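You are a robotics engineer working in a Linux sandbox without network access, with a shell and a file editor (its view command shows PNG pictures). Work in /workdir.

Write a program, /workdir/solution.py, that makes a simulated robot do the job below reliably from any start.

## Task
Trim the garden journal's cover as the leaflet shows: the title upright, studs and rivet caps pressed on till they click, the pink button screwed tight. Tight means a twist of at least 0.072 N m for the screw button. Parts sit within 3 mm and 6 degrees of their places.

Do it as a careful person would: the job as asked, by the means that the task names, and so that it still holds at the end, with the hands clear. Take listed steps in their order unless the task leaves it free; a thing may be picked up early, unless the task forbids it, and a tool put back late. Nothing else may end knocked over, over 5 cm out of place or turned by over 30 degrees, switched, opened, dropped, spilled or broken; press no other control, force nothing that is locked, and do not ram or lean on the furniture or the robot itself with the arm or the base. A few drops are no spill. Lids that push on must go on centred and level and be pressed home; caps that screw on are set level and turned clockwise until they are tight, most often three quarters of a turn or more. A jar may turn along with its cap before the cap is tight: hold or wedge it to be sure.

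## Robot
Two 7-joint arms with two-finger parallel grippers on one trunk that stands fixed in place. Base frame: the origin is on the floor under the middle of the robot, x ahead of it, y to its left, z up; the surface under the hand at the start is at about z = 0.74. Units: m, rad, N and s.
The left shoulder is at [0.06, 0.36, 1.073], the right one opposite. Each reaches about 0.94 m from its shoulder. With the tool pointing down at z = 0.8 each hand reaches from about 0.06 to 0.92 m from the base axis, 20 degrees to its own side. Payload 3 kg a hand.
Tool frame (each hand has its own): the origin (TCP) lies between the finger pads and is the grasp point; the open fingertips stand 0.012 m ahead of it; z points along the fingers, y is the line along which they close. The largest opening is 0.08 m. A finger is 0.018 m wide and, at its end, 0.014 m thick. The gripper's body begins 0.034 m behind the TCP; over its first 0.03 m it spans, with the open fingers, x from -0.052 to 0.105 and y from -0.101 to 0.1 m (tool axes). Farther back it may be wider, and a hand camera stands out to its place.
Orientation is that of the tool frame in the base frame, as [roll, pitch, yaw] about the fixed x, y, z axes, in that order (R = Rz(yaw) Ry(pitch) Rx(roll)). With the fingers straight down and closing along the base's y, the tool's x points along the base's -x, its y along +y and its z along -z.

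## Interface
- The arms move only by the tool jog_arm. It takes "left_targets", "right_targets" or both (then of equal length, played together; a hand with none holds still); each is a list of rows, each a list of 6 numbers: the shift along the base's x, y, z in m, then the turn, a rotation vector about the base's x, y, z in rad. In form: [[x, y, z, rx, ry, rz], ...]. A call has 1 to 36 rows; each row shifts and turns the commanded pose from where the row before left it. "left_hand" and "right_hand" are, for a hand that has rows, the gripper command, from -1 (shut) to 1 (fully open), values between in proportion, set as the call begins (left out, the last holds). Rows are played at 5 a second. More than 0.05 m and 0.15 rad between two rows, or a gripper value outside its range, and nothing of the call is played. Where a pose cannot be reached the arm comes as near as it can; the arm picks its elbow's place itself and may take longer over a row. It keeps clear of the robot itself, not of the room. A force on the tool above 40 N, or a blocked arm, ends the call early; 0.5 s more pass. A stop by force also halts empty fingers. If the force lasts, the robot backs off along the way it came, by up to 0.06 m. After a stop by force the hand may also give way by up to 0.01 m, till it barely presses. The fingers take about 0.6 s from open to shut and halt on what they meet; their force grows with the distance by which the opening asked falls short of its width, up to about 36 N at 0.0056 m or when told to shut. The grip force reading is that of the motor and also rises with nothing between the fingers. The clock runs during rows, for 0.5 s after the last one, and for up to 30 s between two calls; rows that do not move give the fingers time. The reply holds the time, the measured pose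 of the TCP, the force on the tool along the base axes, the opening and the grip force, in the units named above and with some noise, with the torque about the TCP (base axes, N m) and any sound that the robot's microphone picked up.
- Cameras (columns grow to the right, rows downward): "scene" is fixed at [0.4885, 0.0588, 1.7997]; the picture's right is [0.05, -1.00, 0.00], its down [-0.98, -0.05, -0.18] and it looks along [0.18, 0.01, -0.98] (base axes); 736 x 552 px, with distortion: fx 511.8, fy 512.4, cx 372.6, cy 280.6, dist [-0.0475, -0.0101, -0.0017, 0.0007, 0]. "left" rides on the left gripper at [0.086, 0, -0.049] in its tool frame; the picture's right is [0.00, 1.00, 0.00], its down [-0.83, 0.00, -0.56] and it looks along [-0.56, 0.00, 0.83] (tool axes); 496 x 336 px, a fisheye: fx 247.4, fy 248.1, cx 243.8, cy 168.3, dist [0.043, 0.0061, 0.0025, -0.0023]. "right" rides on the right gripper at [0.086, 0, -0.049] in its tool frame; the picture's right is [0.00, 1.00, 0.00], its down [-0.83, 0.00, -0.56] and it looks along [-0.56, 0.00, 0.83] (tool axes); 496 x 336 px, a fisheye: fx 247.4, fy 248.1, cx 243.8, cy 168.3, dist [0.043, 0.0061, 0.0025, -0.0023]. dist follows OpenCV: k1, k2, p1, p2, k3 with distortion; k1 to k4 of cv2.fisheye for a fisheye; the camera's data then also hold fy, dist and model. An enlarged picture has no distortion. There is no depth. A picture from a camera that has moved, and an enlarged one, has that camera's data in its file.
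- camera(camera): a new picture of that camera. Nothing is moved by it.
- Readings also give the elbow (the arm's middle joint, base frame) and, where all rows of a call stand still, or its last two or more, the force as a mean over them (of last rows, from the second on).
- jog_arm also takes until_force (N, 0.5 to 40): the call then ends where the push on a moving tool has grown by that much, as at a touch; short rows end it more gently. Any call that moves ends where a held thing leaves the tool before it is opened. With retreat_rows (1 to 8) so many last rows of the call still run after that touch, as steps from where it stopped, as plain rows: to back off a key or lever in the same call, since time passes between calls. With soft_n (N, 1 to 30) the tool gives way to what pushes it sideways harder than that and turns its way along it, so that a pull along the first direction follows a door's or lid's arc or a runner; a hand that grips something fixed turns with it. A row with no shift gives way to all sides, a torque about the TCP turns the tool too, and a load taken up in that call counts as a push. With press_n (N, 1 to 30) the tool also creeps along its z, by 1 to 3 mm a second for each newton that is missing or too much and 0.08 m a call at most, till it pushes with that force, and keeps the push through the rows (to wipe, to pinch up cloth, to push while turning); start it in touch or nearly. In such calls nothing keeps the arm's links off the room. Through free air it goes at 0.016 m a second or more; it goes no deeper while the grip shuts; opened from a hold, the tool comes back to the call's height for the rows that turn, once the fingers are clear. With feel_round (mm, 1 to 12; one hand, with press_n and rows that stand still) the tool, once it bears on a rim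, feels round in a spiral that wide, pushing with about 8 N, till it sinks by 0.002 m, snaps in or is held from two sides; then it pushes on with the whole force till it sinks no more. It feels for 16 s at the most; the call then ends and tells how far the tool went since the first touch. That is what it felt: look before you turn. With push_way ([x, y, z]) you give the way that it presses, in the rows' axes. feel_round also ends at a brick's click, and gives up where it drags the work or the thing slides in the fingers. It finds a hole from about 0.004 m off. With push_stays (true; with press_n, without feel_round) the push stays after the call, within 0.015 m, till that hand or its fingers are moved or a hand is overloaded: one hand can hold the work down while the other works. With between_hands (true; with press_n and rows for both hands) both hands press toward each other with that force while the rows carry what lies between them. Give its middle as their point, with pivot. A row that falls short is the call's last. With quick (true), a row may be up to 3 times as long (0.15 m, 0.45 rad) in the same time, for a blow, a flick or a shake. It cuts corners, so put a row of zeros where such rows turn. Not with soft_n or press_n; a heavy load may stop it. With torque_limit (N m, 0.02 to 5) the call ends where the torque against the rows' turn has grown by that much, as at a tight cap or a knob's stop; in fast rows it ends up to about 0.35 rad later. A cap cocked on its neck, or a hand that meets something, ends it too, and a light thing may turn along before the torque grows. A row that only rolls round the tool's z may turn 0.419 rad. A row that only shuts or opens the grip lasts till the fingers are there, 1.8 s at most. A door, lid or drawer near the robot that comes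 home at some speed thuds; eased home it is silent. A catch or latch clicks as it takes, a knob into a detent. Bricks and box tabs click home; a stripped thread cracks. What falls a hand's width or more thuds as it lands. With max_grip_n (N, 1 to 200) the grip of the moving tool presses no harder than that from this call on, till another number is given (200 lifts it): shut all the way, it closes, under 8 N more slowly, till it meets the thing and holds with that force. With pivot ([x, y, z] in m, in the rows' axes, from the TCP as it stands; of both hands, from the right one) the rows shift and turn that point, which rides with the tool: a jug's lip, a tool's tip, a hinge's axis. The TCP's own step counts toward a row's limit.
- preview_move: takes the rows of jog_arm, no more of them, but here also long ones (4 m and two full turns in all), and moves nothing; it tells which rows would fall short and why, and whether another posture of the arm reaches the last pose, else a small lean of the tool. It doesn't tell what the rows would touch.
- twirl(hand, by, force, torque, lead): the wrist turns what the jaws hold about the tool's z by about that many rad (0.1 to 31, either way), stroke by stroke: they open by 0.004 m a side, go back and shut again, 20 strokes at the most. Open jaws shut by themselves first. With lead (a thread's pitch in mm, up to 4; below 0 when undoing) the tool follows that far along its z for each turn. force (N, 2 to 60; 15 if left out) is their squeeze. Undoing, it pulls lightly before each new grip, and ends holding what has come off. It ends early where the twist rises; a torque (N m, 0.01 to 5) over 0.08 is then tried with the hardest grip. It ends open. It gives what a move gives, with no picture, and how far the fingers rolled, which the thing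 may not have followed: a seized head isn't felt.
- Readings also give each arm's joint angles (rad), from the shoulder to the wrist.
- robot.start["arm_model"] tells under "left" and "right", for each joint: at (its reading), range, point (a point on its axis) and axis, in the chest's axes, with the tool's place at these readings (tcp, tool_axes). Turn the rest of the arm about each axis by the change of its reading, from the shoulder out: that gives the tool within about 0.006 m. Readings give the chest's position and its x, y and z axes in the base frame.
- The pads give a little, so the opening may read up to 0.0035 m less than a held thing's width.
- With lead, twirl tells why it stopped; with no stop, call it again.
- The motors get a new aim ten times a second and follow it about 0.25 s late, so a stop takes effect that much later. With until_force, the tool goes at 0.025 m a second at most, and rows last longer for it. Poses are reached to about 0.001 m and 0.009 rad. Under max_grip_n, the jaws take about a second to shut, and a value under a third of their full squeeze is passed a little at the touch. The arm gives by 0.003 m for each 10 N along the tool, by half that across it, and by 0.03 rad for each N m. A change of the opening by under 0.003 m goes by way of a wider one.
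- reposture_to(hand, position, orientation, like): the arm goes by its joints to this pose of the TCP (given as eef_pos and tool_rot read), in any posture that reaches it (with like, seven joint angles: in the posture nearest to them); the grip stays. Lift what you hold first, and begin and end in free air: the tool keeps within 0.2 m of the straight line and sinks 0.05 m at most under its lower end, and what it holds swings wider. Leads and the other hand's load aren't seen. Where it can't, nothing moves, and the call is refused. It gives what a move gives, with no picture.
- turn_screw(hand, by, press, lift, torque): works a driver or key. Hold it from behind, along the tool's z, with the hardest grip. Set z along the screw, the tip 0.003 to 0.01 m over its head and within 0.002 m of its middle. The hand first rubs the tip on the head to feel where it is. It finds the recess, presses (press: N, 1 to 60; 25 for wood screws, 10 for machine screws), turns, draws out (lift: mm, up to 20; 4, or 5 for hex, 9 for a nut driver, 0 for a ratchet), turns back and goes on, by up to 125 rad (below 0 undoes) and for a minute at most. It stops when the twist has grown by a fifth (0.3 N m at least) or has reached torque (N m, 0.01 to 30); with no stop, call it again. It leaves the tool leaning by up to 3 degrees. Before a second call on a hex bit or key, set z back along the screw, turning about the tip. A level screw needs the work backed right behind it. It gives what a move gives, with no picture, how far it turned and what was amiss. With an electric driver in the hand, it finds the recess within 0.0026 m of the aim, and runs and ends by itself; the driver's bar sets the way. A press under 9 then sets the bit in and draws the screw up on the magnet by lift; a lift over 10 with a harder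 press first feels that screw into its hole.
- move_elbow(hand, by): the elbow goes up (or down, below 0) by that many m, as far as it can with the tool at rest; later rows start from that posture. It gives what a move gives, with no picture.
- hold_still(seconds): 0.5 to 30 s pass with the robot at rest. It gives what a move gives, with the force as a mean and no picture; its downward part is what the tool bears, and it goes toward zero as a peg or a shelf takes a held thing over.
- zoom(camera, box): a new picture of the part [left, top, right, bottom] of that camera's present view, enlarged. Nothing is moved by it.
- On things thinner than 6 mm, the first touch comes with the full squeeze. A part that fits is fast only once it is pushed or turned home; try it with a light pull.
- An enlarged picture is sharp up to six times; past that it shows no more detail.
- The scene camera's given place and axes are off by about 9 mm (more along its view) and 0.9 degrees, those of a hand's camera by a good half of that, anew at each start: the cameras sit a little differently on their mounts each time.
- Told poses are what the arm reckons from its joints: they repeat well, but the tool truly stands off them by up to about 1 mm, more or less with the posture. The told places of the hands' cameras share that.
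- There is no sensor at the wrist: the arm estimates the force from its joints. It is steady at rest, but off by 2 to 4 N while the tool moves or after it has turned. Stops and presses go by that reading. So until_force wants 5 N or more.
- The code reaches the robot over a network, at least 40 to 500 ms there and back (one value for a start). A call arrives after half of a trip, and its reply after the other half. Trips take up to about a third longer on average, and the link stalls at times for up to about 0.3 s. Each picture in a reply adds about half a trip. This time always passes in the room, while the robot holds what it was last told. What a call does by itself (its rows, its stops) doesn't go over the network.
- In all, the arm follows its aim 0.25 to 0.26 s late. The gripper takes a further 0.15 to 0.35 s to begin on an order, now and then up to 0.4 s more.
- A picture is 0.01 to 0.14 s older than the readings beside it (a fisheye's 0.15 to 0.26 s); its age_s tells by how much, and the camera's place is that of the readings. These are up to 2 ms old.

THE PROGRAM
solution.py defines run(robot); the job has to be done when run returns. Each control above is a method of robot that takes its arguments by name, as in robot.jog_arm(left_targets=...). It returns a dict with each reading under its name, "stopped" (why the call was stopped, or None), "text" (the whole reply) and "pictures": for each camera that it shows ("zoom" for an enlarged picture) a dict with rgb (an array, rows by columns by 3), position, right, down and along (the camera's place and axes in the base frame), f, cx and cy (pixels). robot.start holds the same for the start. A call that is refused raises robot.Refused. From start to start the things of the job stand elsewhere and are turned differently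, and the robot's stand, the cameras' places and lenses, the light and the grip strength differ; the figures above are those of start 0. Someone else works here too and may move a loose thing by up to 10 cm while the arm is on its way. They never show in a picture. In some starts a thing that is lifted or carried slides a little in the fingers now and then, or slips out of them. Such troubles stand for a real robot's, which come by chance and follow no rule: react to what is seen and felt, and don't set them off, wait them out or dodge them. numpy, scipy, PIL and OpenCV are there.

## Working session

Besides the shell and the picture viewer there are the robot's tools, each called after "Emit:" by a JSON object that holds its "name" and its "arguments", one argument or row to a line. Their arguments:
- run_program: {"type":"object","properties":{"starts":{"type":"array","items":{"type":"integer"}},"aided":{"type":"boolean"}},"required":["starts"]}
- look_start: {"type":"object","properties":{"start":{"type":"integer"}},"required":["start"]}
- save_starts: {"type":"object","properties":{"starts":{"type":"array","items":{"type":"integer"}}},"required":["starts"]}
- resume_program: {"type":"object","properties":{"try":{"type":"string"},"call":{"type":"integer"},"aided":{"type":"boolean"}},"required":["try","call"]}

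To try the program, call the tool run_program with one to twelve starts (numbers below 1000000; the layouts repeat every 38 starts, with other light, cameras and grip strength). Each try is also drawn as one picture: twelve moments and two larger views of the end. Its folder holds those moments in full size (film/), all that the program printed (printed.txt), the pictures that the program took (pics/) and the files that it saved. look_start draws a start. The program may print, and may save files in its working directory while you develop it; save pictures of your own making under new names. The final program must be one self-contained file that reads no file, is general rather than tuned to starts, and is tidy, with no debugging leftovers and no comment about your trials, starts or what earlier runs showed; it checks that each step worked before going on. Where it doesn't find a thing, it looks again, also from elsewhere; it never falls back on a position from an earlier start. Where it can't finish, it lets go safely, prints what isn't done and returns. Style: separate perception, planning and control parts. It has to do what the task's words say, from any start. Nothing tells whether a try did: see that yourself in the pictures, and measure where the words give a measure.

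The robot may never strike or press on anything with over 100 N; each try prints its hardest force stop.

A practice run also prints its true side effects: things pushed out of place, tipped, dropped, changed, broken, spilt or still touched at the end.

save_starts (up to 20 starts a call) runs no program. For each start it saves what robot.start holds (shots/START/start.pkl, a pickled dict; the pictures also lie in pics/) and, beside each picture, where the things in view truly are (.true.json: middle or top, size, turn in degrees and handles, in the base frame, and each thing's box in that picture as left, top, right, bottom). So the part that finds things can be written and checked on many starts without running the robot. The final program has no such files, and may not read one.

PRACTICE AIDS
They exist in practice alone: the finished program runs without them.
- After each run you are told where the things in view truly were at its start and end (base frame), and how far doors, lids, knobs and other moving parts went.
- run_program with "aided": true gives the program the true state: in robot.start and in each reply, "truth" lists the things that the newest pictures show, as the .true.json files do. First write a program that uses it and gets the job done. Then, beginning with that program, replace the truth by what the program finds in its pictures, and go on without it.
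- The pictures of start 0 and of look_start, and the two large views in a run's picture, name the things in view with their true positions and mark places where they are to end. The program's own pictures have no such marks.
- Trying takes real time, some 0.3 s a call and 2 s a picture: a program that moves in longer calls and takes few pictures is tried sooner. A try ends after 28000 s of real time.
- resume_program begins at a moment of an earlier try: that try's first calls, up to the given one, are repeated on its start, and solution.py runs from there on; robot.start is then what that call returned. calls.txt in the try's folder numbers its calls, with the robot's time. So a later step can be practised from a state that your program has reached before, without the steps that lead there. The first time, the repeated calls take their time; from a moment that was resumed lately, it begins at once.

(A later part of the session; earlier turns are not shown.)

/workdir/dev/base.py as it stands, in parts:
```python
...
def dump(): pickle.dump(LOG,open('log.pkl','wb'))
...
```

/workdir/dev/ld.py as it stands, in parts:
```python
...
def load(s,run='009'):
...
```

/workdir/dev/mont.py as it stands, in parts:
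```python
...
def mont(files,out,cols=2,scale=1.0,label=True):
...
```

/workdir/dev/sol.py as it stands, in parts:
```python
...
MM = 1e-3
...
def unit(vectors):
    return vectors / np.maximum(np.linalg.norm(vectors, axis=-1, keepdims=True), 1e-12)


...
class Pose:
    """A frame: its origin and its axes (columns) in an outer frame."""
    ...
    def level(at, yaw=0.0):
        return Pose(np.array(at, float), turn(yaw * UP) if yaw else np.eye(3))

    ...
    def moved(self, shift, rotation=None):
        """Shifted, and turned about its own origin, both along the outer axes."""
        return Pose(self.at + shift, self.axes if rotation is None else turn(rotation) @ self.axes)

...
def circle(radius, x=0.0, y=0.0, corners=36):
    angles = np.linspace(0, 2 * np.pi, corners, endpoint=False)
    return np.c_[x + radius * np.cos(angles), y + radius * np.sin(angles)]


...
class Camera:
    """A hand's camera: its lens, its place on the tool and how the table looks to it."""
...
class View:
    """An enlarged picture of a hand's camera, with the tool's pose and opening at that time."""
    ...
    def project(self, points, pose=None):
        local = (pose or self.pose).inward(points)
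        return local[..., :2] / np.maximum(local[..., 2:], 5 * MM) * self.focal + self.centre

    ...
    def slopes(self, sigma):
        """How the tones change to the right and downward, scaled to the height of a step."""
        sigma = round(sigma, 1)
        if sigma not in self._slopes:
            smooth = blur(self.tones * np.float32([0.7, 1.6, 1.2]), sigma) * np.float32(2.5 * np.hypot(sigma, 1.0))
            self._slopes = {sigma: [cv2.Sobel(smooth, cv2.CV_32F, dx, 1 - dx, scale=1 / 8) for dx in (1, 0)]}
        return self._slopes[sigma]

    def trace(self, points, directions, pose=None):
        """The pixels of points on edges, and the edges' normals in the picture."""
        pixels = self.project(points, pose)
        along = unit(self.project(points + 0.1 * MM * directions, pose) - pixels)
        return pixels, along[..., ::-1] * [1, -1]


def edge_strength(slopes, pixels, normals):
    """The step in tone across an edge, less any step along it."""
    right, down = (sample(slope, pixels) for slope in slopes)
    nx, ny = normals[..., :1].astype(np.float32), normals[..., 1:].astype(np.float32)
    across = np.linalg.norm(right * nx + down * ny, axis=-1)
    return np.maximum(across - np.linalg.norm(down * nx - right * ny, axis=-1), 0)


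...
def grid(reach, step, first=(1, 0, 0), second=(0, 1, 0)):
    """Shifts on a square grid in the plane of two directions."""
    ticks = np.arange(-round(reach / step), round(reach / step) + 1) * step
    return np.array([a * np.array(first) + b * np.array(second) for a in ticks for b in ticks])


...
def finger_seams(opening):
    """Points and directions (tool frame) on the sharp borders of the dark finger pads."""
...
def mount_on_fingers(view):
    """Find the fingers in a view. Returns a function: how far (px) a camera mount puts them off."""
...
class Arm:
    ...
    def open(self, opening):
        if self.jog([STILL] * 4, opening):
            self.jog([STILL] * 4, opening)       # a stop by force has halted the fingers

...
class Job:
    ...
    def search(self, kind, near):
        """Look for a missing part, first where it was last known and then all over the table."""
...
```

View /workdir/dev/all041_389.png

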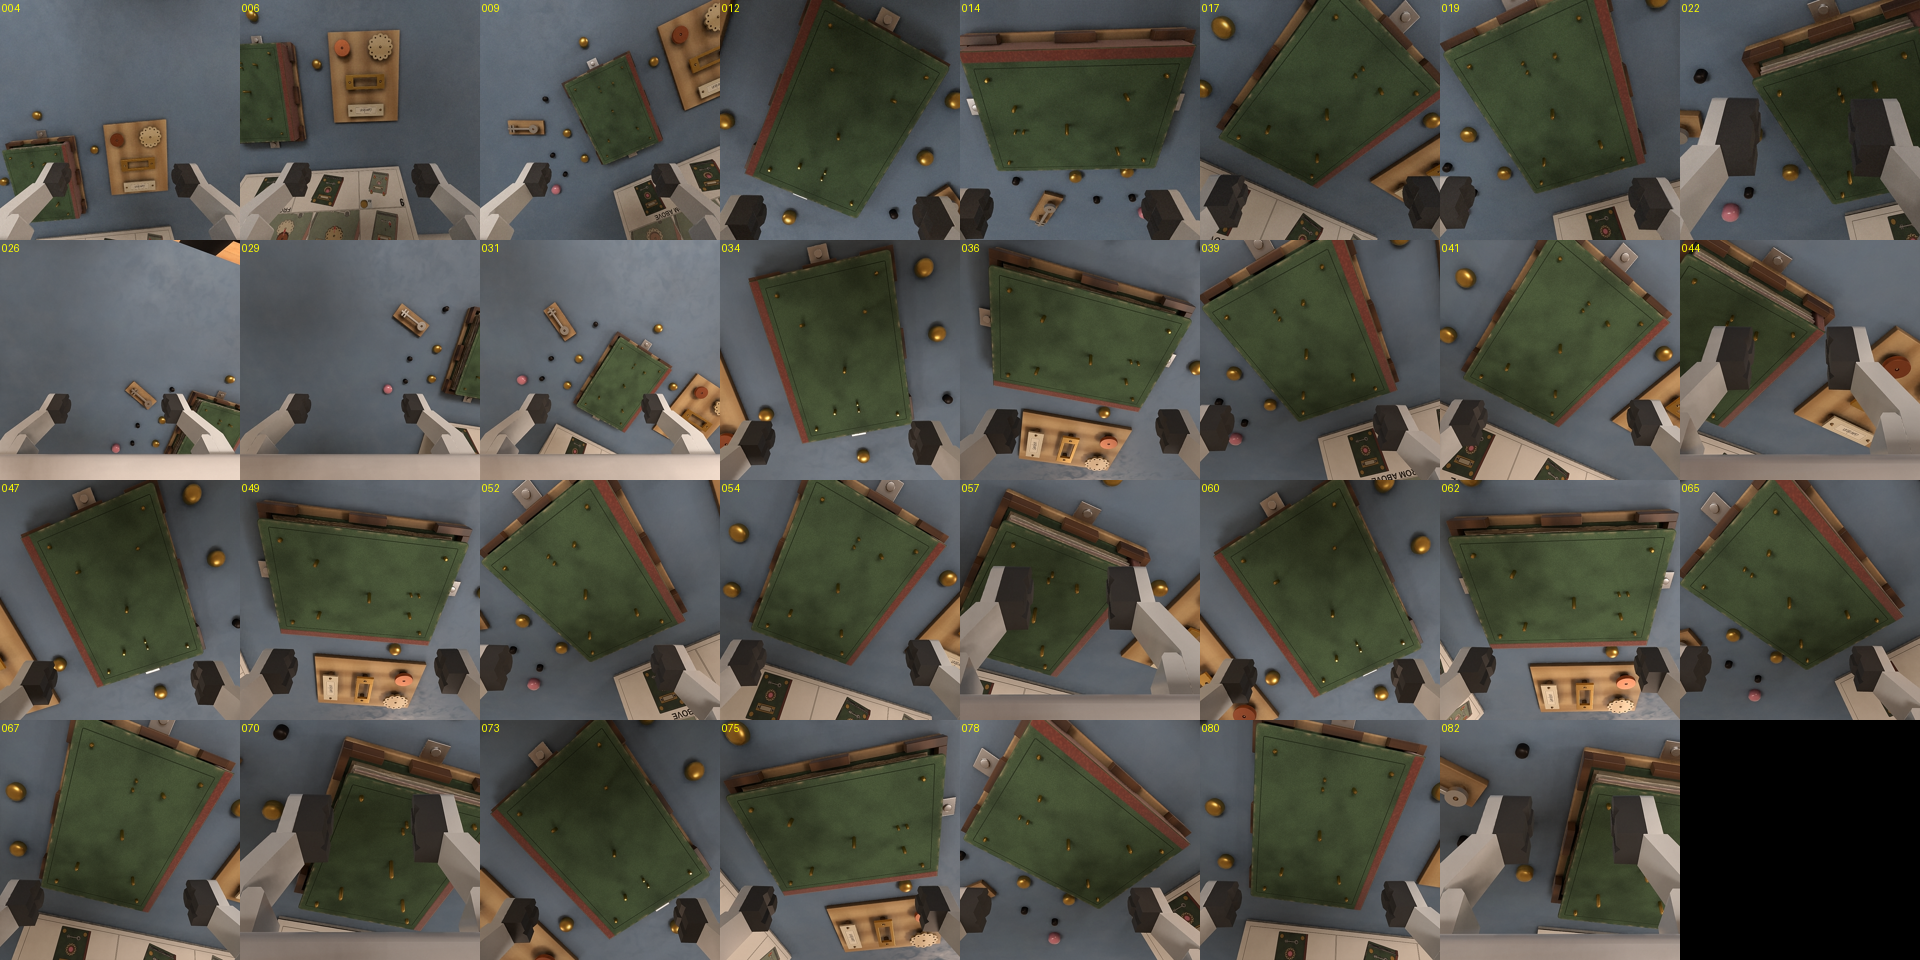

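```bash
cd /workdir && cat src/22_journal.py; cat build.sh dev/t.sh dev/trace.py dev/rp.py dev/ed.py; ls runs/041_start389/pics | head; cat runs/041_start389/pics/044_zoom.json
```

```text
# ---------------------------------------------------------------- the journal and the calibration

def finger_seams(opening):
    """Points and directions (tool frame) on the sharp borders of the dark finger pads."""
    lines = [((9, 9.41, -4.5), (9, 9.41, 7)), ((8, 8.37, -5.2), (-8, 8.37, -5.2)),
             ((-9, 1, -5.14), (-9, 7, -5.29)), ((8, 1, 10.43), (8, 8, 10.6))]
    points = np.concatenate([np.linspace(a, b, 10) for a, b in lines]) * MM + [0, opening / 2, 0]
    directions = np.repeat([unit(np.subtract(b, a)) for a, b in lines], 10, axis=0)
    return np.r_[points, points * [1, -1, 1]], np.r_[directions, directions * [1, -1, 1]]


def mount_on_fingers(view):
    """Find the fingers in a view. Returns a function: how far (px) a camera mount puts them off."""
    points, directions = finger_seams(view.opening)
    given = view.camera.given_mount
    _, normals = view.trace(points, directions, given)
    shifts = np.concatenate([grid(15 * MM, 1 * MM, given.axes[:, 0], given.axes[:, 1]) + depth * unit(given.at)
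                             for depth in np.arange(-18, 19, 2) * MM])
    strength = edge_strength(view.slopes(3.0), view.project(points[::2] + shifts[:, None], given), normals[::2])
    mount = given.moved(-shifts[np.mean(strength / (strength + 0.3), axis=1).argmax()])
    for sigma, reach in ((2.0, 8), (1.0, 4), (1.0, 3)):
        pixels, normals = view.trace(points, directions, mount)
        gaps, strength = nearest_edges(view.slopes(sigma), pixels, normals, reach)

        def misfit(trial, seen=pixels + gaps[:, None] * normals, normals=normals, found=strength > FAINT_EDGE):
            return np.sum((view.project(points, trial) - seen) * normals, axis=1)[found]

        step = least_squares(lambda x: np.r_[misfit(mount.moved(x[:3], x[3:])), x[3:] / (0.5 * DEG)],
                             np.zeros(6), loss="soft_l1", x_scale=MM).x
        mount = mount.moved(step[:3], step[3:])
    return misfit if np.sum(np.abs(misfit(mount)) < 1.5) > 0.6 * len(points) else None


def green_mask(view):
    colour = view.colour
    return (colour[..., 2] > 0.3) & (colour[..., 1] < 0.05) & (view.clear > 0)


def brass_marks(view, journal):
    """The middles and areas of the small brass-coloured patches on the cover."""
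    scale = view.scale_at(journal.at)
    brass = blur(0.75 * view.tones[..., 1] + 0.5 * view.tones[..., 2], max(0.6, 0.15 * MM * scale))
    green = green_mask(view)
    if green.sum() < 500:
        return np.zeros((0, 2)), np.zeros(0)
    brass -= np.median(brass[green])
    patches = ndimage.binary_fill_holes(brass > 0.22) & ~ndimage.binary_opening(green & (brass < 0.15), iterations=3)
    inner = ndimage.binary_erosion(patches)
    weights = np.where(inner, 1, np.clip((brass - 0.1) / 0.3, 1e-6, 1))
    labels = ndimage.grey_dilation(ndimage.label(patches)[0], size=3)
    numbers = np.unique(labels[labels > 0])
    middles = np.array(ndimage.center_of_mass(weights, labels, numbers)).reshape(-1, 2)[:, ::-1]
    return middles, np.array(ndimage.sum(weights, labels, numbers))


def post_image(view, journal, name):
    """The middle and the area of a bare post's silhouette."""
    corners = view.project(journal.outward(POST_SHAPES[name].corners + post_foot(name)))
    moments = cv2.moments(cv2.convexHull(corners.astype(np.float32)))
    area = max(moments["m00"], 1e-6)
    return np.array([moments["m10"], moments["m01"]]) / area, area


def post_middle(name):
    return post_foot(name) + UP * POST_SHAPES[name].height / 2


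def match_posts(view, journal, names, reach):
    """The pixels at which the named bare posts' middles are seen, if within `reach` of their places."""
    marks, areas = brass_marks(view, journal)
    scale = view.scale_at(journal.at)
    offers = {}
    for name in names:
        middle, area = post_image(view, journal, name)
        alike = (areas > 0.6 * area) & (areas < 1.9 * area) & (np.linalg.norm(marks - middle, axis=1) < reach * scale)
        if alike.any() and view.shows(journal.outward(POST_SHAPES[name].corners[::6] + post_foot(name))).all():
            offers[name] = marks[alike] - middle
    best = {}
    for common in [offset for offsets in offers.values() for offset in offsets]:
        nearest = {name: offsets[np.linalg.norm(offsets - common, axis=1).argmin()] for name, offsets in offers.items()}
        agreeing = {name: offset for name, offset in nearest.items()
                    if np.linalg.norm(offset - common) < 0.3 * reach * scale}
        if len(agreeing) > len(best):
            best = agreeing
    return {name: view.project(journal.outward(post_middle(name))) + offset for name, offset in best.items()}


def post_misfit(view, journal, seen, camera_pose=None):
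    places = journal.outward(np.reshape([post_middle(name) for name in seen], (-1, 3)))
    return (view.project(places, camera_pose) - np.reshape(list(seen.values()), (-1, 2))).ravel()


def find_journal(views, table):
    """The journal's rough pose, from the view that shows most of its green cover and red spine."""
    best, least_error = None, 30 * MM
    for view in views:
        cover = largest_patch(ndimage.binary_opening(green_mask(view), iterations=2))
        if not cover.any():
            continue
        places = view.on_plane(np.argwhere(cover)[:, ::-1], table + COVER_HEIGHT)
        middle, size, angle = cv2.minAreaRect(places[:, :2].astype(np.float32))
        error = abs(max(size) - COVER_SIZE[0]) + abs(min(size) - (COVER_SIZE[1] - 10 * MM))
        if error < least_error:
            yaw = (angle + (0 if size[0] > size[1] else 90)) * DEG
            both = [Pose.level([*middle, table + COVER_HEIGHT], yaw + half) for half in (0, np.pi)]
            spine = box_corners(range(-80, 81, 20), (74, 76, 78), (0,)) * MM
            redness = [np.median(sample(view.colour, view.project(pose.outward(spine)))[:, 1]) for pose in both]
            best, least_error = both[int(np.argmax(redness))] @ Pose.level([-COVER_MIDDLE[0], MM, 0]), error
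    return best


def refine_journal(view, journal, names, reach, freedom):
    """Move the journal's pose onto the posts in one view; `freedom` is for x, y, z and yaw."""
    seen = match_posts(view, journal, names, reach)
    noise = max(0.3, 0.08 * MM * view.scale_at(journal.at))

    def residuals(x):
        return np.r_[post_misfit(view, journal.moved(x[:3], x[3] * UP), seen) / noise, x / freedom]

    x = least_squares(residuals, np.zeros(4), loss="soft_l1", f_scale=2, x_scale=MM).x
    return journal.moved(x[:3], x[3] * UP), list(seen)


def calibrate(finger_view, journal_views, journal):
    """Set the camera's true mount and return the journal's pose as this arm reckons it, or None."""
    camera = finger_view.camera
    finger_misfit = mount_on_fingers(finger_view)
    if finger_misfit is None:
        return None
    given = camera.given_mount
    camera.mount = given.moved(least_squares(lambda x: finger_misfit(given.moved(x)), np.zeros(3), x_scale=MM).x)
    middle = Pose.level([COVER_MIDDLE[0], -MM, 0])
    guesses = [journal, journal @ middle @ Pose.level(np.zeros(3), np.pi) @ middle.inverse()]
    loose = np.array([10 * MM, 10 * MM, 5 * MM, 3 * DEG])
    results = [refine_journal(view, guess, POSTS, 15 * MM, loose) for guess in guesses for view in journal_views]
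    journal, _ = max(results, key=lambda result: len(result[1]))
    seen = [match_posts(view, journal, POSTS, 7 * MM) for view in journal_views]
    if sum(len(posts) >= 6 for posts in seen) < 2:
        return None

    def post_residuals(x):
        mount, placed = given.moved(x[:3], x[3:6]), journal.moved(x[6:9], x[9] * UP)
        return np.concatenate([post_misfit(view, placed, posts, view.tool.moved(slack) @ mount)
                               for view, posts, slack in zip(journal_views, seen, x[10:].reshape(-1, 3))])

    def residuals(x):
        return np.r_[finger_misfit(given.moved(x[:3], x[3:6])) / 1.5, post_residuals(x) / 0.25,
                     x[3:6] / DEG, x[10:] / (0.3 * MM)]

    x = least_squares(residuals, np.zeros(10 + 3 * len(seen)), loss="soft_l1", x_scale=MM).x
    if np.median(np.abs(post_residuals(x))) > 0.5:
        return None
    camera.mount = given.moved(x[:3], x[3:6])
    return journal.moved(x[6:9], x[9] * UP)
#!/bin/bash
# usage: build.sh [extra dev files]
cd /workdir; cat src/*.py > dev/sol.py; cat src/*.py "$@" > solution.py
#!/bin/bash
# dev/t.sh RUN a b : compact trace
grep -vE "> use|feel_to|journal P|> examine|changed by as much" /workdir/runs/$1/trace.txt | awk -v a=$2 -v b=$3 '$1>=a && $1<=b' | sed 's/  */ /g; s/ERR.*//' | cut -c1-115


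# ---- dev tracing
import pickle, time, sys, traceback
_T=open('trace.txt','w',buffering=1); _LOG=[]; _ST={'clock':0,'n':0,'truth':[]}
np.set_printoptions(precision=1,suppress=True,linewidth=220)
def _f(x):
    if isinstance(x,Pose): return f"P{x.at*1e3} y{x.yaw/DEG:.1f} t{x.tilt/DEG:.1f}"
    if isinstance(x,Thing): return f"<{x.kind.name.split()[-1]} {_f(x.pose)} s{x.score:.2f}>"
    if isinstance(x,Fit): return f"<fit {_f(x.pose)} s{x.support:.2f} v{x.in_view:.2f}>"
    if isinstance(x,Grip): return f"<grip c{x.cost:.1f} {_f(x.tool)} o{x.opening*1e3:.0f}>"
    if isinstance(x,(Kind,Place)): return x.name
    if isinstance(x,Arm): return x.side
    if isinstance(x,(list,tuple)): return '['+' '.join(filter(None,map(_f,x)))+']'
    if isinstance(x,(bool,np.bool_,str)) or x is None: return str(x)[:90]
    if isinstance(x,(float,int,np.floating)): return f"{x:.4g}"
    return ''
def _say(*a): print(f"{_ST['n']:3d} {_ST['clock']:5.0f}",*a,file=_T)
def _wrap(owner,name,args=False,pre=False):
    get=(lambda:owner[name]) if isinstance(owner,dict) else (lambda:getattr(owner,name)); fn=get()
    def w(*a,**k):
        if pre: _say('>',name,_f(a[-1:] if name=='pick' else a))
        r=fn(*a,**k)
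        if name=='refine_journal':
            if a[3]<.01: _say('  journal',_f(r[0]),len(r[1]))
        elif name=='best_grip': pass
        elif name=='sits_home' and r: pass
        elif not pre: _say(' ',name,_f(a) if args else '',k or '','->',_f(r),(f"@{a[0].tool.at*1e3} F{_ST.get(a[0].side)}" if isinstance(a[0],Arm) else ''),_near(r,a))
        return r
    owner.__setitem__(name,w) if isinstance(owner,dict) else setattr(owner,name,w)
def _near(r,a):
    if isinstance(r,Pose) and isinstance(a[0],View) and isinstance(a[1],Kind): r=Thing(a[1],a[0].tool@r)
    if not isinstance(r,Thing): return ''
    c=[t for t in _ST['truth'] if t['name']==r.kind.name]
    if not c: return ''
    m=r.pose.outward(r.kind.middle+[0.0254*(r.kind is KEY),0,0]); t=min(c,key=lambda t:np.linalg.norm(t['centre']-m))
    return f"ERR {(m-t['centre'])*1e3} yaw {wrap(r.pose.yaw-t['yaw']*DEG,r.kind.symmetry or 1e-6)/DEG:.1f} tilt {r.pose.tilt/DEG:.0f}/{t['tilt']}"
class _Robot:
    def __init__(s,r): s.r=r; s.start=r.start; s.Refused=r.Refused; _LOG.append(('start',{},r.start))
    def __getattr__(s,n):
        def call(**k):
            r=('HOOK' in globals() and HOOK(s,n,k)) or getattr(s.r,n)(**k); _ST['n']+=1; _ST['clock']=r.get('clock') or _ST['clock']; _ST['truth']=r.get('truth') or _ST['truth']
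            for side in ('left','right'): _ST[side]=r.get(side+'_ft_force',_ST.get(side))
            q=dict(r); q['pictures']={c:{**p,'rgb':cv2.imencode('.png',p['rgb'],[cv2.IMWRITE_PNG_COMPRESSION,1])[1]} for c,p in (r.get('pictures') or {}).items()}
            _LOG.append((n,k,q))
            for l in r['text'].split('\n'):
                if l.startswith(('heard','stopped','fingers rolled','the left tool','the right tool')) or 'reach' in l: _say('      !',l[:130])
            return r
        return call
for _n in ('measure','measure_in_hand','refine_journal','best_grip','calibrate','find_journal'): _wrap(globals(),_n)
for _n in ('search','pick','set_down','line_up','screw_tight','use','examine','push_into_reach','press_from_above','draw_out'):
    if hasattr(Job,_n): _wrap(Job,_n,pre=True)
for _n in ('feel_to','press','twirl','draw_along','untwist'): _wrap(Arm,_n,True)
_wrap(Job,'sits_home'); _wrap(Job,'push_to')
_survey=Job.survey
def _s(self):
    _ST['job']=self; _survey(self); _say('things',*map(_f,self.scene.things))
Job.survey=_s
_init=Setback.__init__
def _i(self,*a):
    _say('SETBACK',*a); Exception.__init__(self,*a); _ST['sb']=_ST.get('sb',0)+1
    if _ST['sb']>globals().get('MAXSB',6): raise SystemExit
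Setback.__init__=_i
_run=run
def run(robot):
    try: _run(_Robot(robot))
    finally:
        _say('cpu',time.process_time()); pickle.dump(_LOG,open('log.pkl','wb'))
from ld import *
import glob,os
K.update({k.name:k for k in HOLDERS})
class Run:
    """views and truth of a traced run; view(n) is call n"""
    def __init__(s,name):
        s.dir=glob.glob(f'/workdir/runs/{name}')[0]; s.L=pickle.load(open(s.dir+'/log.pkl','rb')); s.start=s.L[0][2]; s.n=0; s.Refused=KeyError
        s.job=Job(s); f=s.dir+'/cal.pkl'
        if not os.path.exists(f):
            s.job.survey(); pickle.dump(([(a.camera.mount.at,a.camera.mount.axes,a.camera.table_tones,s.job.journals[a].at,s.job.journals[a].axes) for a in s.job.arms],s.job.scene.leaflet),open(f,'wb'))
        c,leaf=pickle.load(open(f,'rb'))
        for a,x in zip(s.job.arms,c): a.camera.mount=Pose(*x[:2]); a.camera.table_tones=x[2]; s.job.journals[a]=Pose(*x[3:5])
        s.scene=Scene(s.job.journals[s.job.arms[0]],leaf); s.arms={a.side:a for a in s.job.arms}
    def reply(s,n):
        r=dict(s.L[n][2]); r['pictures']={c:{**p,'rgb':cv2.imdecode(p['rgb'],1)} for c,p in r['pictures'].items()}; return r
    def __getattr__(s,name):
        def call(**k):
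            s.n+=1; assert s.L[s.n][0]==name,(s.n,name); return s.reply(s.n)
        return call
    def zooms(s,a=0,b=99999): return [n for n in range(a,min(b+1,len(s.L))) if s.L[n][0]=='zoom']
    def view(s,n):
        a=s.arms[s.L[n][1]['camera']]; a.take(next(s.L[m][2] for m in range(n,-1,-1) if 'left_eef_pos' in s.L[m][2])); r=s.reply(n); v=View(r['pictures']['zoom'],a.camera,a.tool,a.opening); v.truth=r.get('truth'); v.n=n; return v
def show(ims,cols=4,scale=.6): mont([i.rgb if isinstance(i,View) else i for i in ims],'/workdir/v/a.png',cols,scale)
def sub(f,*pairs):
    p='/workdir/src/'+f; s=open(p).read()
    for a,b in zip(pairs[::2],pairs[1::2]):
        assert s.count(a)==1,(f,s.count(a),a[:80]); s=s.replace(a,b)
    open(p,'w').write(s)
def between(f,a,b,new):
    p='/workdir/src/'+f; s=open(p).read(); assert s.count(a)==1,(f,s.count(a),a); i=s.index(a); j=s.index(b,i+1) if b else len(s)
    open(p,'w').write(s[:i]+new+s[j:])
000_left.json
000_left.png
000_right.json
000_right.png
000_scene.json
000_scene.png
004_zoom.json
004_zoom.png
006_zoom.json
006_zoom.png
{"position": [0.4486, 0.037, 0.9668], "right": [-0.5953, 0.8034, -0.0021], "down": [0.7064, 0.5246, 0.4753], "along": [0.383, 0.2815, -0.8798], "f": 563.7, "cx": 247.2, "cy": 32.0, "age_s": 0.237}
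```

```bash
cd /workdir && sed -n 420,600p solution.py
```

```text
        """How the tones change to the right and downward, scaled to the height of a step."""
        sigma = round(sigma, 1)
        if sigma not in self._slopes:
            smooth = blur(self.tones * np.float32([0.7, 1.6, 1.2]), sigma) * np.float32(2.5 * np.hypot(sigma, 1.0))
            self._slopes = {sigma: [cv2.Sobel(smooth, cv2.CV_32F, dx, 1 - dx, scale=1 / 8) for dx in (1, 0)]}
        return self._slopes[sigma]

    def trace(self, points, directions, pose=None):
        """The pixels of points on edges, and the edges' normals in the picture."""
        pixels = self.project(points, pose)
        along = unit(self.project(points + 0.1 * MM * directions, pose) - pixels)
        return pixels, along[..., ::-1] * [1, -1]


def edge_strength(slopes, pixels, normals):
    """The step in tone across an edge, less any step along it."""
    right, down = (sample(slope, pixels) for slope in slopes)
    nx, ny = normals[..., :1].astype(np.float32), normals[..., 1:].astype(np.float32)
    across = np.linalg.norm(right * nx + down * ny, axis=-1)
    return np.maximum(across - np.linalg.norm(down * nx - right * ny, axis=-1), 0)


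def nearest_edges(slopes, pixels, normals, reach):
    """For each pixel, how far along its normal the likeliest edge lies, and that edge's strength."""
    offsets = np.linspace(-reach, reach, 2 * int(min(2 * reach, 20)) + 1)
    strength = edge_strength(slopes, pixels[:, None] + offsets[:, None] * normals[:, None], normals[:, None])
    before, here, after = strength[:, :-2], strength[:, 1:-1], strength[:, 2:]
    peaks = np.where((here > before) & (here >= after), here, 0)
    best = np.argmax(np.sqrt(peaks) * np.exp(-(offsets[1:-1] / reach) ** 2), axis=1)
    before, here, after, peak = (v[np.arange(len(best)), best] for v in (before, here, after, peaks))
    fraction = np.clip(0.5 * (after - before) / np.maximum(2 * here - before - after, 1e-6), -0.5, 0.5)
    return offsets[best + 1] + fraction * (offsets[1] - offsets[0]), peak


# ---------------------------------------------------------------- fitting a shape's edges

FAINT_EDGE = 0.05


@dataclass
class Fit:
    pose: Pose
    support: float      # the share of the edges in view that lie on an edge of the picture
    seconded: float     # the same in the second best view, if there are several
    in_view: float      # the share of the edges that are in view


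def world_edges(view, shape, pose):
    points, directions = shape.edges(pose.inward(view.pose.at))
    return pose.outward(points), directions @ pose.axes.T


def edge_scores(view, shape, poses, shifts, blur_by):
    """How well each pose, moved by each shift, lays the shape's edges on those of the picture."""
    slopes = view.slopes(max(0.8, blur_by * view.scale_at(poses[0].at + shifts.mean(axis=0))))
    scores = []
    for pose in poses:
        points, directions = world_edges(view, shape, pose.moved(shifts.mean(axis=0)))
        some = slice(None, None, max(1, len(points) // 60))
        _, normals = view.trace(points[some], directions[some])
        pixels = view.project(points[some] + (shifts - shifts.mean(axis=0))[:, None])
        strength, clear = edge_strength(slopes, pixels, normals), sample(view.clear, pixels)
        scores.append(np.sum(clear * strength / (strength + 0.15), axis=1)
                      / np.maximum(clear.sum(axis=1), 0.25 * clear.shape[1]))
    return np.array(scores)


def grid(reach, step, first=(1, 0, 0), second=(0, 1, 0)):
    """Shifts on a square grid in the plane of two directions."""
    ticks = np.arange(-round(reach / step), round(reach / step) + 1) * step
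    return np.array([a * np.array(first) + b * np.array(second) for a in ticks for b in ticks])


def best_start(view, shape, poses, shifts, blur_by):
    scores = edge_scores(view, shape, poses, shifts, blur_by)
    which, shift = np.unravel_index(scores.argmax(), scores.shape)
    return poses[which].moved(shifts[shift])


def fit_edges(views, shape, start, freedom, reach=1.5 * MM, expected=None, axes=np.eye(3)):
    """Refine a shape's pose on the edges of one or more views.

    `freedom` holds the standard deviations of three shifts and three turns along `axes`,
    from the `expected` pose (the start, unless it is given).
    """
    pose, expected = start, expected or start
    stiffness = 1 / np.maximum(freedom, 1e-6) ** 2
    nudges = np.kron(np.diag([0.1 * MM, 0.002]), axes.T)
    for window, rounds in ((reach, 3), (max(reach / 2.5, 0.5 * MM), 3), (0.4 * MM, 2)):
        scales = [view.scale_at(pose.at) for view in views]
        slopes = [view.slopes(max(0.8, 0.25 * window * scale)) for view, scale in zip(views, scales)]
        for _ in range(rounds):
            drift = np.r_[(pose.at - expected.at) @ axes, turn_between(expected.axes, pose.axes) @ axes]
            normal, pull = np.diag(stiffness), -stiffness * drift
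            counts = []
            for view, scale, slope in zip(views, scales, slopes):
                points, directions = world_edges(view, shape, pose)
                pixels, normals = view.trace(points, directions)
                span = max(2.0, window * scale)
                gaps, strength = nearest_edges(slope, pixels, normals, span)
                clear = sample(view.clear, pixels) > 0.99
                found = clear & (sample(view.clear, pixels + gaps[:, None] * normals) > 0.5) & (strength > FAINT_EDGE)
                weights = found * strength / (strength + 0.15) / ((0.35 * span) ** 2 + gaps ** 2) / 4
                local = pose.inward(points)
                rates = np.stack([np.sum((view.project(pose.moved(n[:3], n[3:]).outward(local)) - pixels) * normals,
                                         axis=1) / np.linalg.norm(n) for n in nudges], axis=1)
                normal = normal + rates.T @ (weights[:, None] * rates)
                pull = pull + rates.T @ (weights * gaps)
                counts.append([np.sum(found & (np.abs(gaps) < max(1.0, 0.25 * MM * scale))), clear.sum(), len(clear)])
            step = np.linalg.solve(normal, pull)
            pose = pose.moved(axes @ step[:3], axes @ step[3:])
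    on_edge, shown, total = np.transpose(counts)
    return Fit(pose, on_edge.sum() / max(shown.sum(), 8), min(sorted(on_edge / np.maximum(shown, 8))[-2:]),
               shown.sum() / total.sum())


# ---------------------------------------------------------------- the journal and the calibration

def finger_seams(opening):
    """Points and directions (tool frame) on the sharp borders of the dark finger pads."""
    lines = [((9, 9.41, -4.5), (9, 9.41, 7)), ((8, 8.37, -5.2), (-8, 8.37, -5.2)),
             ((-9, 1, -5.14), (-9, 7, -5.29)), ((8, 1, 10.43), (8, 8, 10.6))]
    points = np.concatenate([np.linspace(a, b, 10) for a, b in lines]) * MM + [0, opening / 2, 0]
    directions = np.repeat([unit(np.subtract(b, a)) for a, b in lines], 10, axis=0)
    return np.r_[points, points * [1, -1, 1]], np.r_[directions, directions * [1, -1, 1]]


def mount_on_fingers(view):
    """Find the fingers in a view. Returns a function: how far (px) a camera mount puts them off."""
    points, directions = finger_seams(view.opening)
    given = view.camera.given_mount
    _, normals = view.trace(points, directions, given)
    shifts = np.concatenate([grid(15 * MM, 1 * MM, given.axes[:, 0], given.axes[:, 1]) + depth * unit(given.at)
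                             for depth in np.arange(-18, 19, 2) * MM])
    strength = edge_strength(view.slopes(3.0), view.project(points[::2] + shifts[:, None], given), normals[::2])
    mount = given.moved(-shifts[np.mean(strength / (strength + 0.3), axis=1).argmax()])
    for sigma, reach in ((2.0, 8), (1.0, 4), (1.0, 3)):
        pixels, normals = view.trace(points, directions, mount)
        gaps, strength = nearest_edges(view.slopes(sigma), pixels, normals, reach)

        def misfit(trial, seen=pixels + gaps[:, None] * normals, normals=normals, found=strength > FAINT_EDGE):
            return np.sum((view.project(points, trial) - seen) * normals, axis=1)[found]

        step = least_squares(lambda x: np.r_[misfit(mount.moved(x[:3], x[3:])), x[3:] / (0.5 * DEG)],
                             np.zeros(6), loss="soft_l1", x_scale=MM).x
        mount = mount.moved(step[:3], step[3:])
    return misfit if np.sum(np.abs(misfit(mount)) < 1.5) > 0.6 * len(points) else None


def green_mask(view):
    colour = view.colour
    return (colour[..., 2] > 0.3) & (colour[..., 1] < 0.05) & (view.clear > 0)


def brass_marks(view, journal):
    """The middles and areas of the small brass-coloured patches on the cover."""
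    scale = view.scale_at(journal.at)
    brass = blur(0.75 * view.tones[..., 1] + 0.5 * view.tones[..., 2], max(0.6, 0.15 * MM * scale))
    green = green_mask(view)
    if green.sum() < 500:
        return np.zeros((0, 2)), np.zeros(0)
    brass -= np.median(brass[green])
    patches = ndimage.binary_fill_holes(brass > 0.22) & ~ndimage.binary_opening(green & (brass < 0.15), iterations=3)
    inner = ndimage.binary_erosion(patches)
    weights = np.where(inner, 1, np.clip((brass - 0.1) / 0.3, 1e-6, 1))
    labels = ndimage.grey_dilation(ndimage.label(patches)[0], size=3)
    numbers = np.unique(labels[labels > 0])
    middles = np.array(ndimage.center_of_mass(weights, labels, numbers)).reshape(-1, 2)[:, ::-1]
    return middles, np.array(ndimage.sum(weights, labels, numbers))


def post_image(view, journal, name):
    """The middle and the area of a bare post's silhouette."""
    corners = view.project(journal.outward(POST_SHAPES[name].corners + post_foot(name)))
    moments = cv2.moments(cv2.convexHull(corners.astype(np.float32)))
    area = max(moments["m00"], 1e-6)
    return np.array([moments["m10"], moments["m01"]]) / area, area


def post_middle(name):
    return post_foot(name) + UP * POST_SHAPES[name].height / 2
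```

Emit:
{"name": "save_starts", "arguments": {
  "starts": [389]
}}

```text
shots/389: start.pkl, pics/000_scene.true.json, pics/000_right.true.json, pics/000_left.true.json
```

```bash
cd /workdir && cat dev/ld.py dev/mont.py; ls shots | tr '\n' ' '; echo; ls runs/*/log.pkl | wc -l;  ls runs/*/cal.pkl | wc -l; nproc; df -h . | tail -1; grep -n "PAD_MIDDLE" solution.py; grep -n "def look(" -A16 solution.py
```

```text
import sys,pickle,time
sys.path.insert(0,'/workdir/dev')
from sol import *
import sol
from mont import mont
np.set_printoptions(precision=2,suppress=True,linewidth=190)
STARTS=(1,3,6,11,13,15,17,18)
def load(s,run='009'):
    st=pickle.load(open(f'/workdir/shots/{s}/start.pkl','rb')); L=pickle.load(open(f'/workdir/runs/{run}_start{s}/log.pkl','rb'))
    cams={k:Camera(st['pictures'][k],Pose(np.array(st[k+'_eef_pos']),Rotation.from_euler('xyz',st[k+'_tool_rot']).as_matrix())) for k in('left','right')}
    V=[]
    for l in L:
        v=View(l['pic'],cams[l['side']],Pose(l['pos'],l['R']),l['open']); v.l=l; v.side=l['side']; v.tag=l['tag']; V.append(v)
    for k in cams: cams[k].table_tones=np.median(np.concatenate([v.tones[v.clear>0] for v in V if v.tag=='S' and v.side==k]),axis=0)
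    T={(t['name'],*t['centre']):t for l in L for t in l['truth']}
    return cams,V,list(T.values())
K={k.name:k for k in (CARD,FRAME,KEY,ROSETTE,BEZEL,CAP,STUD,BUTTON)}
def tpose(t):
    p=Pose.level([*t['centre'][:2],t['foot_top_z'][0]],t['yaw']*DEG)
    return p@Pose.level([-25.4*MM,0,0]) if 'key' in t['name'] else p
def draw(v,items,im=None,col=(0,255,0)):
    im=v.rgb.copy() if im is None else im
    for shape,pose in items:
        for u in v.project(world_edges(v,shape,pose)[0]): cv2.circle(im,tuple((np.clip(u,-999,999)*16).astype(int).tolist()),10,col,-1,16,4)
    return im
import sys
from PIL import Image, ImageDraw
def mont(files,out,cols=2,scale=1.0,label=True):
    ims=[Image.open(f).convert('RGB') if isinstance(f,str) else Image.fromarray(f) for f in files]
    ims=[i.resize((int(i.width*scale),int(i.height*scale)),Image.LANCZOS) for i in ims]
    w=max(i.width for i in ims);h=max(i.height for i in ims)
    rows=(len(ims)+cols-1)//cols
    M=Image.new('RGB',(w*cols,h*rows))
    d=ImageDraw.Draw(M)
    for k,i in enumerate(ims):
        M.paste(i,((k%cols)*w,(k//cols)*h))
        if label and isinstance(files[k],str): d.text(((k%cols)*w+3,(k//cols)*h+3),files[k][-34:],fill=(255,255,0))
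    M.save(out)
if __name__=='__main__':
    mont(sys.argv[4:],sys.argv[1],int(sys.argv[2]),float(sys.argv[3]))
0 1 10 11 12 13 14 15 16 17 18 19 2 3 389 4 5 6 7 8 9 
184
70
2
/dev/vda        252G   16G   66G  19% /
1148:PAD_MIDDLE = np.array([0, 0, 3.5]) * MM
1828:            journal = calibrate(arm.look(arm.tool.outward(PAD_MIDDLE), 36 * MM), views, journal)
1698:    def look(self, point=None, radius=np.inf, screens=()):
1699-        """A view of what lies within a radius of a point, or the widest view that there is."""
1700-        target = self.camera.mount.outward(UP) if point is None else self.tool.inward(point)
1701-        half_angle = np.arctan2(radius, np.linalg.norm(target - self.camera.mount.at))
1702-        box = self.camera.box_round(target, max(0.17, half_angle))
1703-        reply = self.take(self.robot.zoom(camera=self.side, box=box))
1704-        return View(reply["pictures"]["zoom"], self.camera, self.tool, self.opening, screens)
1705-
1706-
1707-# ======================================================================================
1708-# The job
1709-# ======================================================================================
1710-
1711-TRIES_PER_PART = 10
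1712-LIGHT_PRESS, FIRM_PRESS = 12.0, 25.0             # N, on caps and studs
1713-TIGHT = 0.11                                     # N m, with a margin over the 0.072 that is asked for
1714-
```

```bash
cd /workdir/dev && cat > y1.py <<'E'
from ld import *
import json,glob
from PIL import Image
st=pickle.load(open('/workdir/shots/389/start.pkl','rb'))
cams={k:Camera(st['pictures'][k],Pose(np.array(st[k+'_eef_pos']),Rotation.from_euler('xyz',st[k+'_tool_rot']).as_matrix())) for k in('left','right')}
for k,c in cams.items(): print(k,c.given_mount.at*1e3,c.given_mount.axes.ravel())
def pic(f):
    p=json.load(open(f[:-3]+'json')); p['rgb']=np.array(Image.open(f).convert('RGB')); return p
ims=[]
for n,side in ((22,'left'),(44,'right'),(57,'right'),(70,'right'),(82,'right')):
    v=View(pic(f'/workdir/runs/041_start389/pics/{n:03d}_zoom.png'),cams[side],Pose.level([0,0,0]),0.030)
    given=cams[side].given_mount
    points,directions=finger_seams(v.opening)
    m=mount_on_fingers(v)
    _,normals=v.trace(points,directions,given)
    shifts=np.concatenate([grid(28*MM,1*MM,given.axes[:,0],given.axes[:,1])+d*unit(given.at) for d in np.arange(-30,31,2)*MM])
    s=edge_strength(v.slopes(3.0),v.project(points[::2]+shifts[:,None],given),normals[::2]); sc=np.mean(s/(s+.3),axis=1)
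    b=shifts[sc.argmax()]
    print(n,m is not None,'shift',-b*1e3,'in cam',-b@given.axes*1e3,sc.max(), np.linalg.solve(np.c_[given.axes[:,:2],unit(given.at)],b)*1e3)
    if m: print('   found',least_squares(lambda x:m(given.moved(x)),np.zeros(3),x_scale=MM).x*1e3)
    im=v.rgb.copy()
    for P,c in ((points,(255,0,0)),(points+b,(0,255,0))):
        for u in v.project(P,given): cv2.circle(im,tuple(u.astype(int).tolist()),1,c,-1)
    ims.append(im)
mont(ims,'/workdir/v/a.png',3,1)
D=[]
for f in glob.glob('/workdir/runs/*/cal.pkl'):
    c,_=pickle.load(open(f,'rb'))
    for x in c: D.append((x[0]-given.at)@given.axes*1e3)
D=np.array(D); print(len(D),D.mean(0),D.std(0),np.abs(D).max(0))
E
python3 y1.py
```

```text
left [ 86.     0.42 -48.9 ] [-0.   -0.83 -0.56  1.   -0.   -0.    0.   -0.56  0.83]
right [ 81.7   -0.43 -42.8 ] [ 0.   -0.83 -0.56  1.    0.    0.    0.   -0.56  0.83]
22 True shift [ 0. -1. -0.] in cam [-1. -0.  0.] 0.5853182 [ 1. -0. -0.]
   found [ 0.41 -0.94 -0.71]
44 False shift [  7.92   3.92 -18.08] in cam [  3.92   3.62 -19.4 ] 0.57947075 [ -4. -14. -22.]
57 True shift [  7.92   3.92 -18.08] in cam [  3.92   3.62 -19.4 ] 0.5837042 [ -4. -14. -22.]
   found [  0.21   6.14 -14.03]
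70 True shift [  7.92   3.92 -18.08] in cam [  3.92   3.62 -19.4 ] 0.51660657 [ -4. -14. -22.]
   found [  0.7    6.18 -14.31]
82 False shift [  7.92   3.92 -18.08] in cam [  3.92   3.62 -19.4 ] 0.52665186 [ -4. -14. -22.]
140 [ 0.32 -0.25 -8.02] [3.03 2.56 6.1 ] [ 8.91  7.47 20.27]
```

View /workdir/v/a.png

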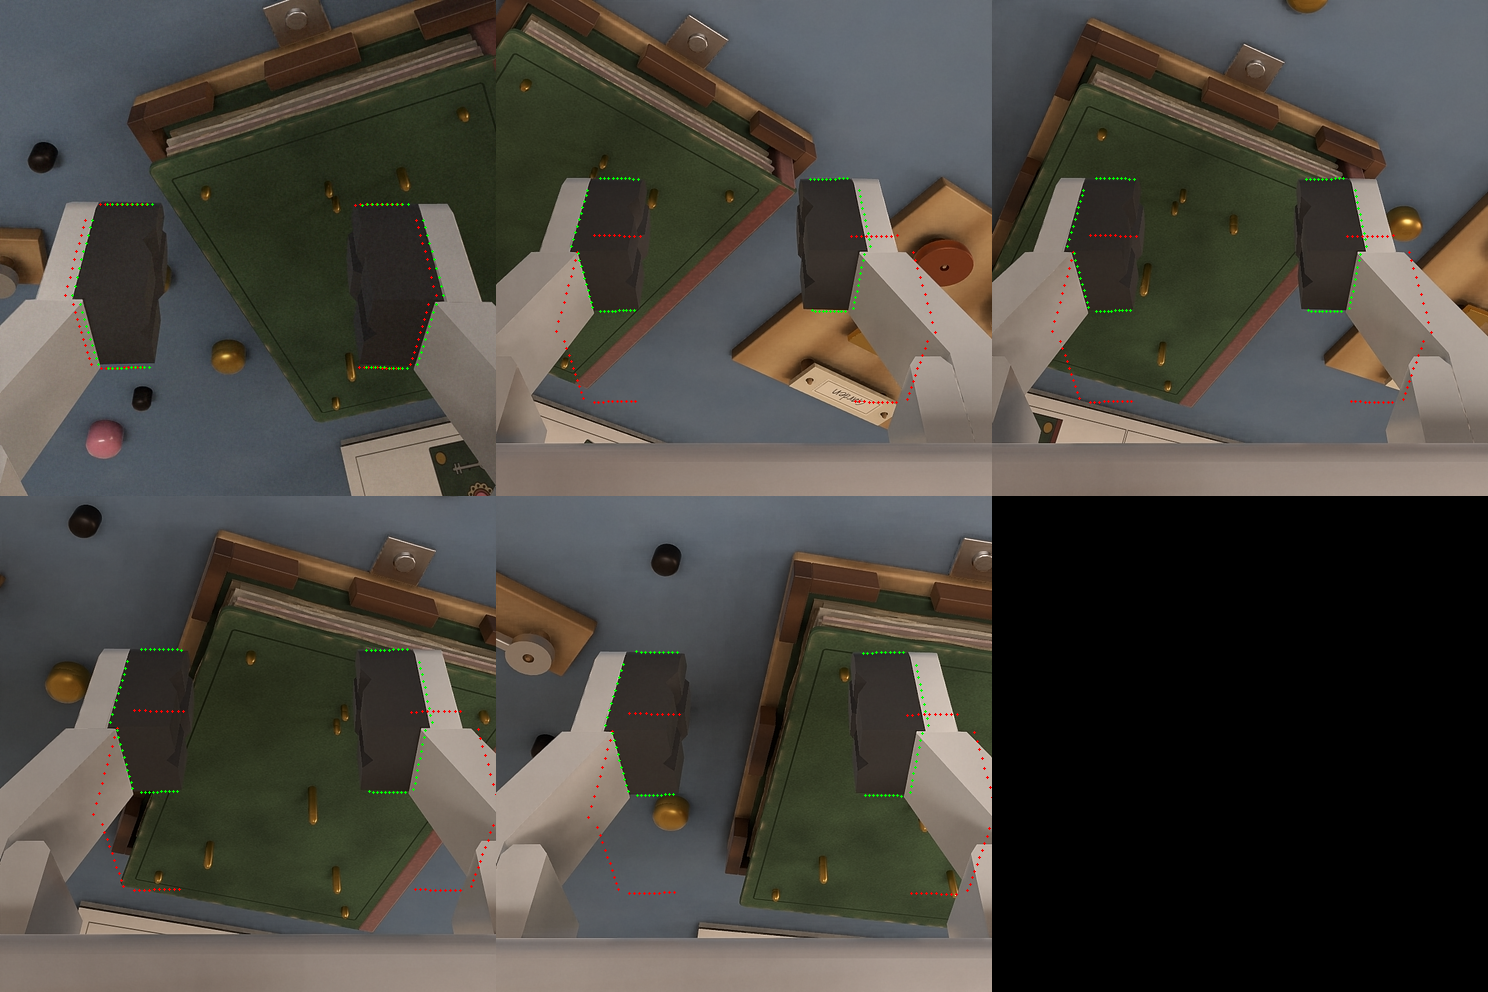

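```bash
cd /workdir/dev && cat > y2.py <<'E'
from ld import *
import glob,os,re
out={}
for f in sorted(glob.glob('/workdir/runs/0[2-9]*/log.pkl')):
    s=int(re.search(r'start(\d+)',f)[1])
    if s in out: continue
    L=pickle.load(open(f,'rb')); st=L[0][2]
    if st.get('clock',0)>0 or len(L)<35 or 'left' not in st['pictures']: continue
    if L[17][0]!='zoom' or L[34][0]!='zoom': continue
    out[s]=L[:35]
pickle.dump(out,open('surveys.pkl','wb')); print(len(out),sorted(out))
E
python3 y2.py; cat > y3.py <<'E'
from ld import *
S=pickle.load(open('surveys.pkl','rb'))
def tool(r,k): return Pose(np.array(r[k+'_eef_pos']),Rotation.from_euler('xyz',r[k+'_tool_rot']).as_matrix())
def fviews():
    for s,L in S.items():
        st=L[0][2]
        for n,k in ((17,'left'),(34,'right')):
            c=Camera(st['pictures'][k],tool(st,k)); p=L[n][2]['pictures']['zoom']; p={**p,'rgb':cv2.imdecode(p['rgb'],1)}
            yield s,k,View(p,c,tool(L[n-1][2],k),L[n-1][2][k+'_opening'])
if __name__=='__main__':
    R=[]
    for s,k,v in fviews():
        g=v.camera.given_mount; m=mount_on_fingers(v)
        if m is None: print(s,k,None); continue
        x=least_squares(lambda x:m(g.moved(x)),np.zeros(3),x_scale=MM,loss='soft_l1').x
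        R.append([s,k=='right',*((g.at-[.086,0,-.049])@g.axes*1e3),*(x@g.axes*1e3),np.sum(np.abs(m(g.moved(x)))<1.5)])
    R=np.array(R); np.save('mounts_%s.npy'%sys.argv[1],R)
    print(len(R)); print('mean',R.mean(0)); print('std',R.std(0)); print('min',R.min(0)); print('max',R.max(0)); print(R[np.argsort(R[:,7])][[*range(8),*range(-8,0)]]); print(R[np.abs(R[:,4])>1])
E
time python3 y3.py old
```

```text
86 [0, 1, 2, 3, 4, 5, 6, 7, 8, 9, 10, 11, 12, 13, 14, 15, 16, 18, 19, 20, 21, 22, 23, 24, 25, 38, 39, 40, 41, 42, 43, 44, 45, 46, 47, 48, 49, 50, 51, 52, 53, 54, 55, 56, 57, 58, 59, 60, 61, 62, 63, 76, 77, 78, 79, 80, 81, 82, 83, 84, 85, 86, 87, 88, 89, 90, 91, 92, 93, 94, 95, 96, 97, 98, 99, 100, 101, 114, 115, 116, 117, 118, 119, 120, 121, 122]
172
mean [57.95  0.5  -0.02 -0.19  0.26 -0.24 -0.11 -0.63 75.96]
std [36.51  0.5   0.23  0.27  0.43  2.96  2.88  6.03  7.98]
min [  0.     0.    -0.59  -1.39  -0.53  -6.64  -9.94 -16.31  36.  ]
max [122.     1.     0.57   0.69   3.52   7.75   7.1   16.25  80.  ]
[[ 11.     1.     0.17  -0.34   3.52  -5.27   3.68 -16.31  78.  ]
 [ 16.     0.    -0.03  -0.36   2.66  -3.27  -1.01 -15.41  80.  ]
 [ 47.     1.    -0.34  -0.54   1.33  -2.33  -0.25 -13.97  80.  ]
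 [ 62.     1.    -0.07  -0.26   0.91   0.31  -2.23 -13.57  80.  ]
 [ 93.     1.    -0.18  -0.18   0.97   0.24   5.02 -13.42  80.  ]
 [ 80.     0.    -0.47  -0.01   0.72   0.71   2.31 -13.35  80.  ]
 [ 62.     0.    -0.24  -0.57   0.13   0.2   -3.   -12.41  80.  ]
 [ 48.     0.     0.13  -0.54   0.08  -1.78   2.75 -11.79  75.  ]
 [ 57.     0.     0.18  -0.06   0.08   0.02  -2.32   9.89  74.  ]
 [  2.     1.    -0.27  -0.37   0.72   2.46   2.78   9.94  80.  ]
 [ 21.     0.    -0.04   0.17   0.11   2.12   0.95   9.96  80.  ]
 [  9.     1.    -0.09  -0.42   0.44  -2.8   -0.72  10.43  78.  ]
 [  1.     1.     0.04  -0.12   0.53  -2.36   0.02  10.74  77.  ]
 [ 89.     1.     0.08  -0.25   0.19   5.68  -3.91  11.33  65.  ]
 [ 59.     0.     0.21   0.07   0.26  -3.89   4.57  13.09  77.  ]
 [ 88.     0.    -0.14   0.14   0.33  -2.14  -3.47  16.25  36.  ]]
[[ 11.     1.     0.17  -0.34   3.52  -5.27   3.68 -16.31  78.  ]
 [ 16.     0.    -0.03  -0.36   2.66  -3.27  -1.01 -15.41  80.  ]
 [ 84.     1.     0.12  -0.21   1.19  -2.12   0.25   4.99  80.  ]
 [ 47.     1.    -0.34  -0.54   1.33  -2.33  -0.25 -13.97  80.  ]]
real	0m47.975s
user	0m46.731s
sys	0m3.838s
```

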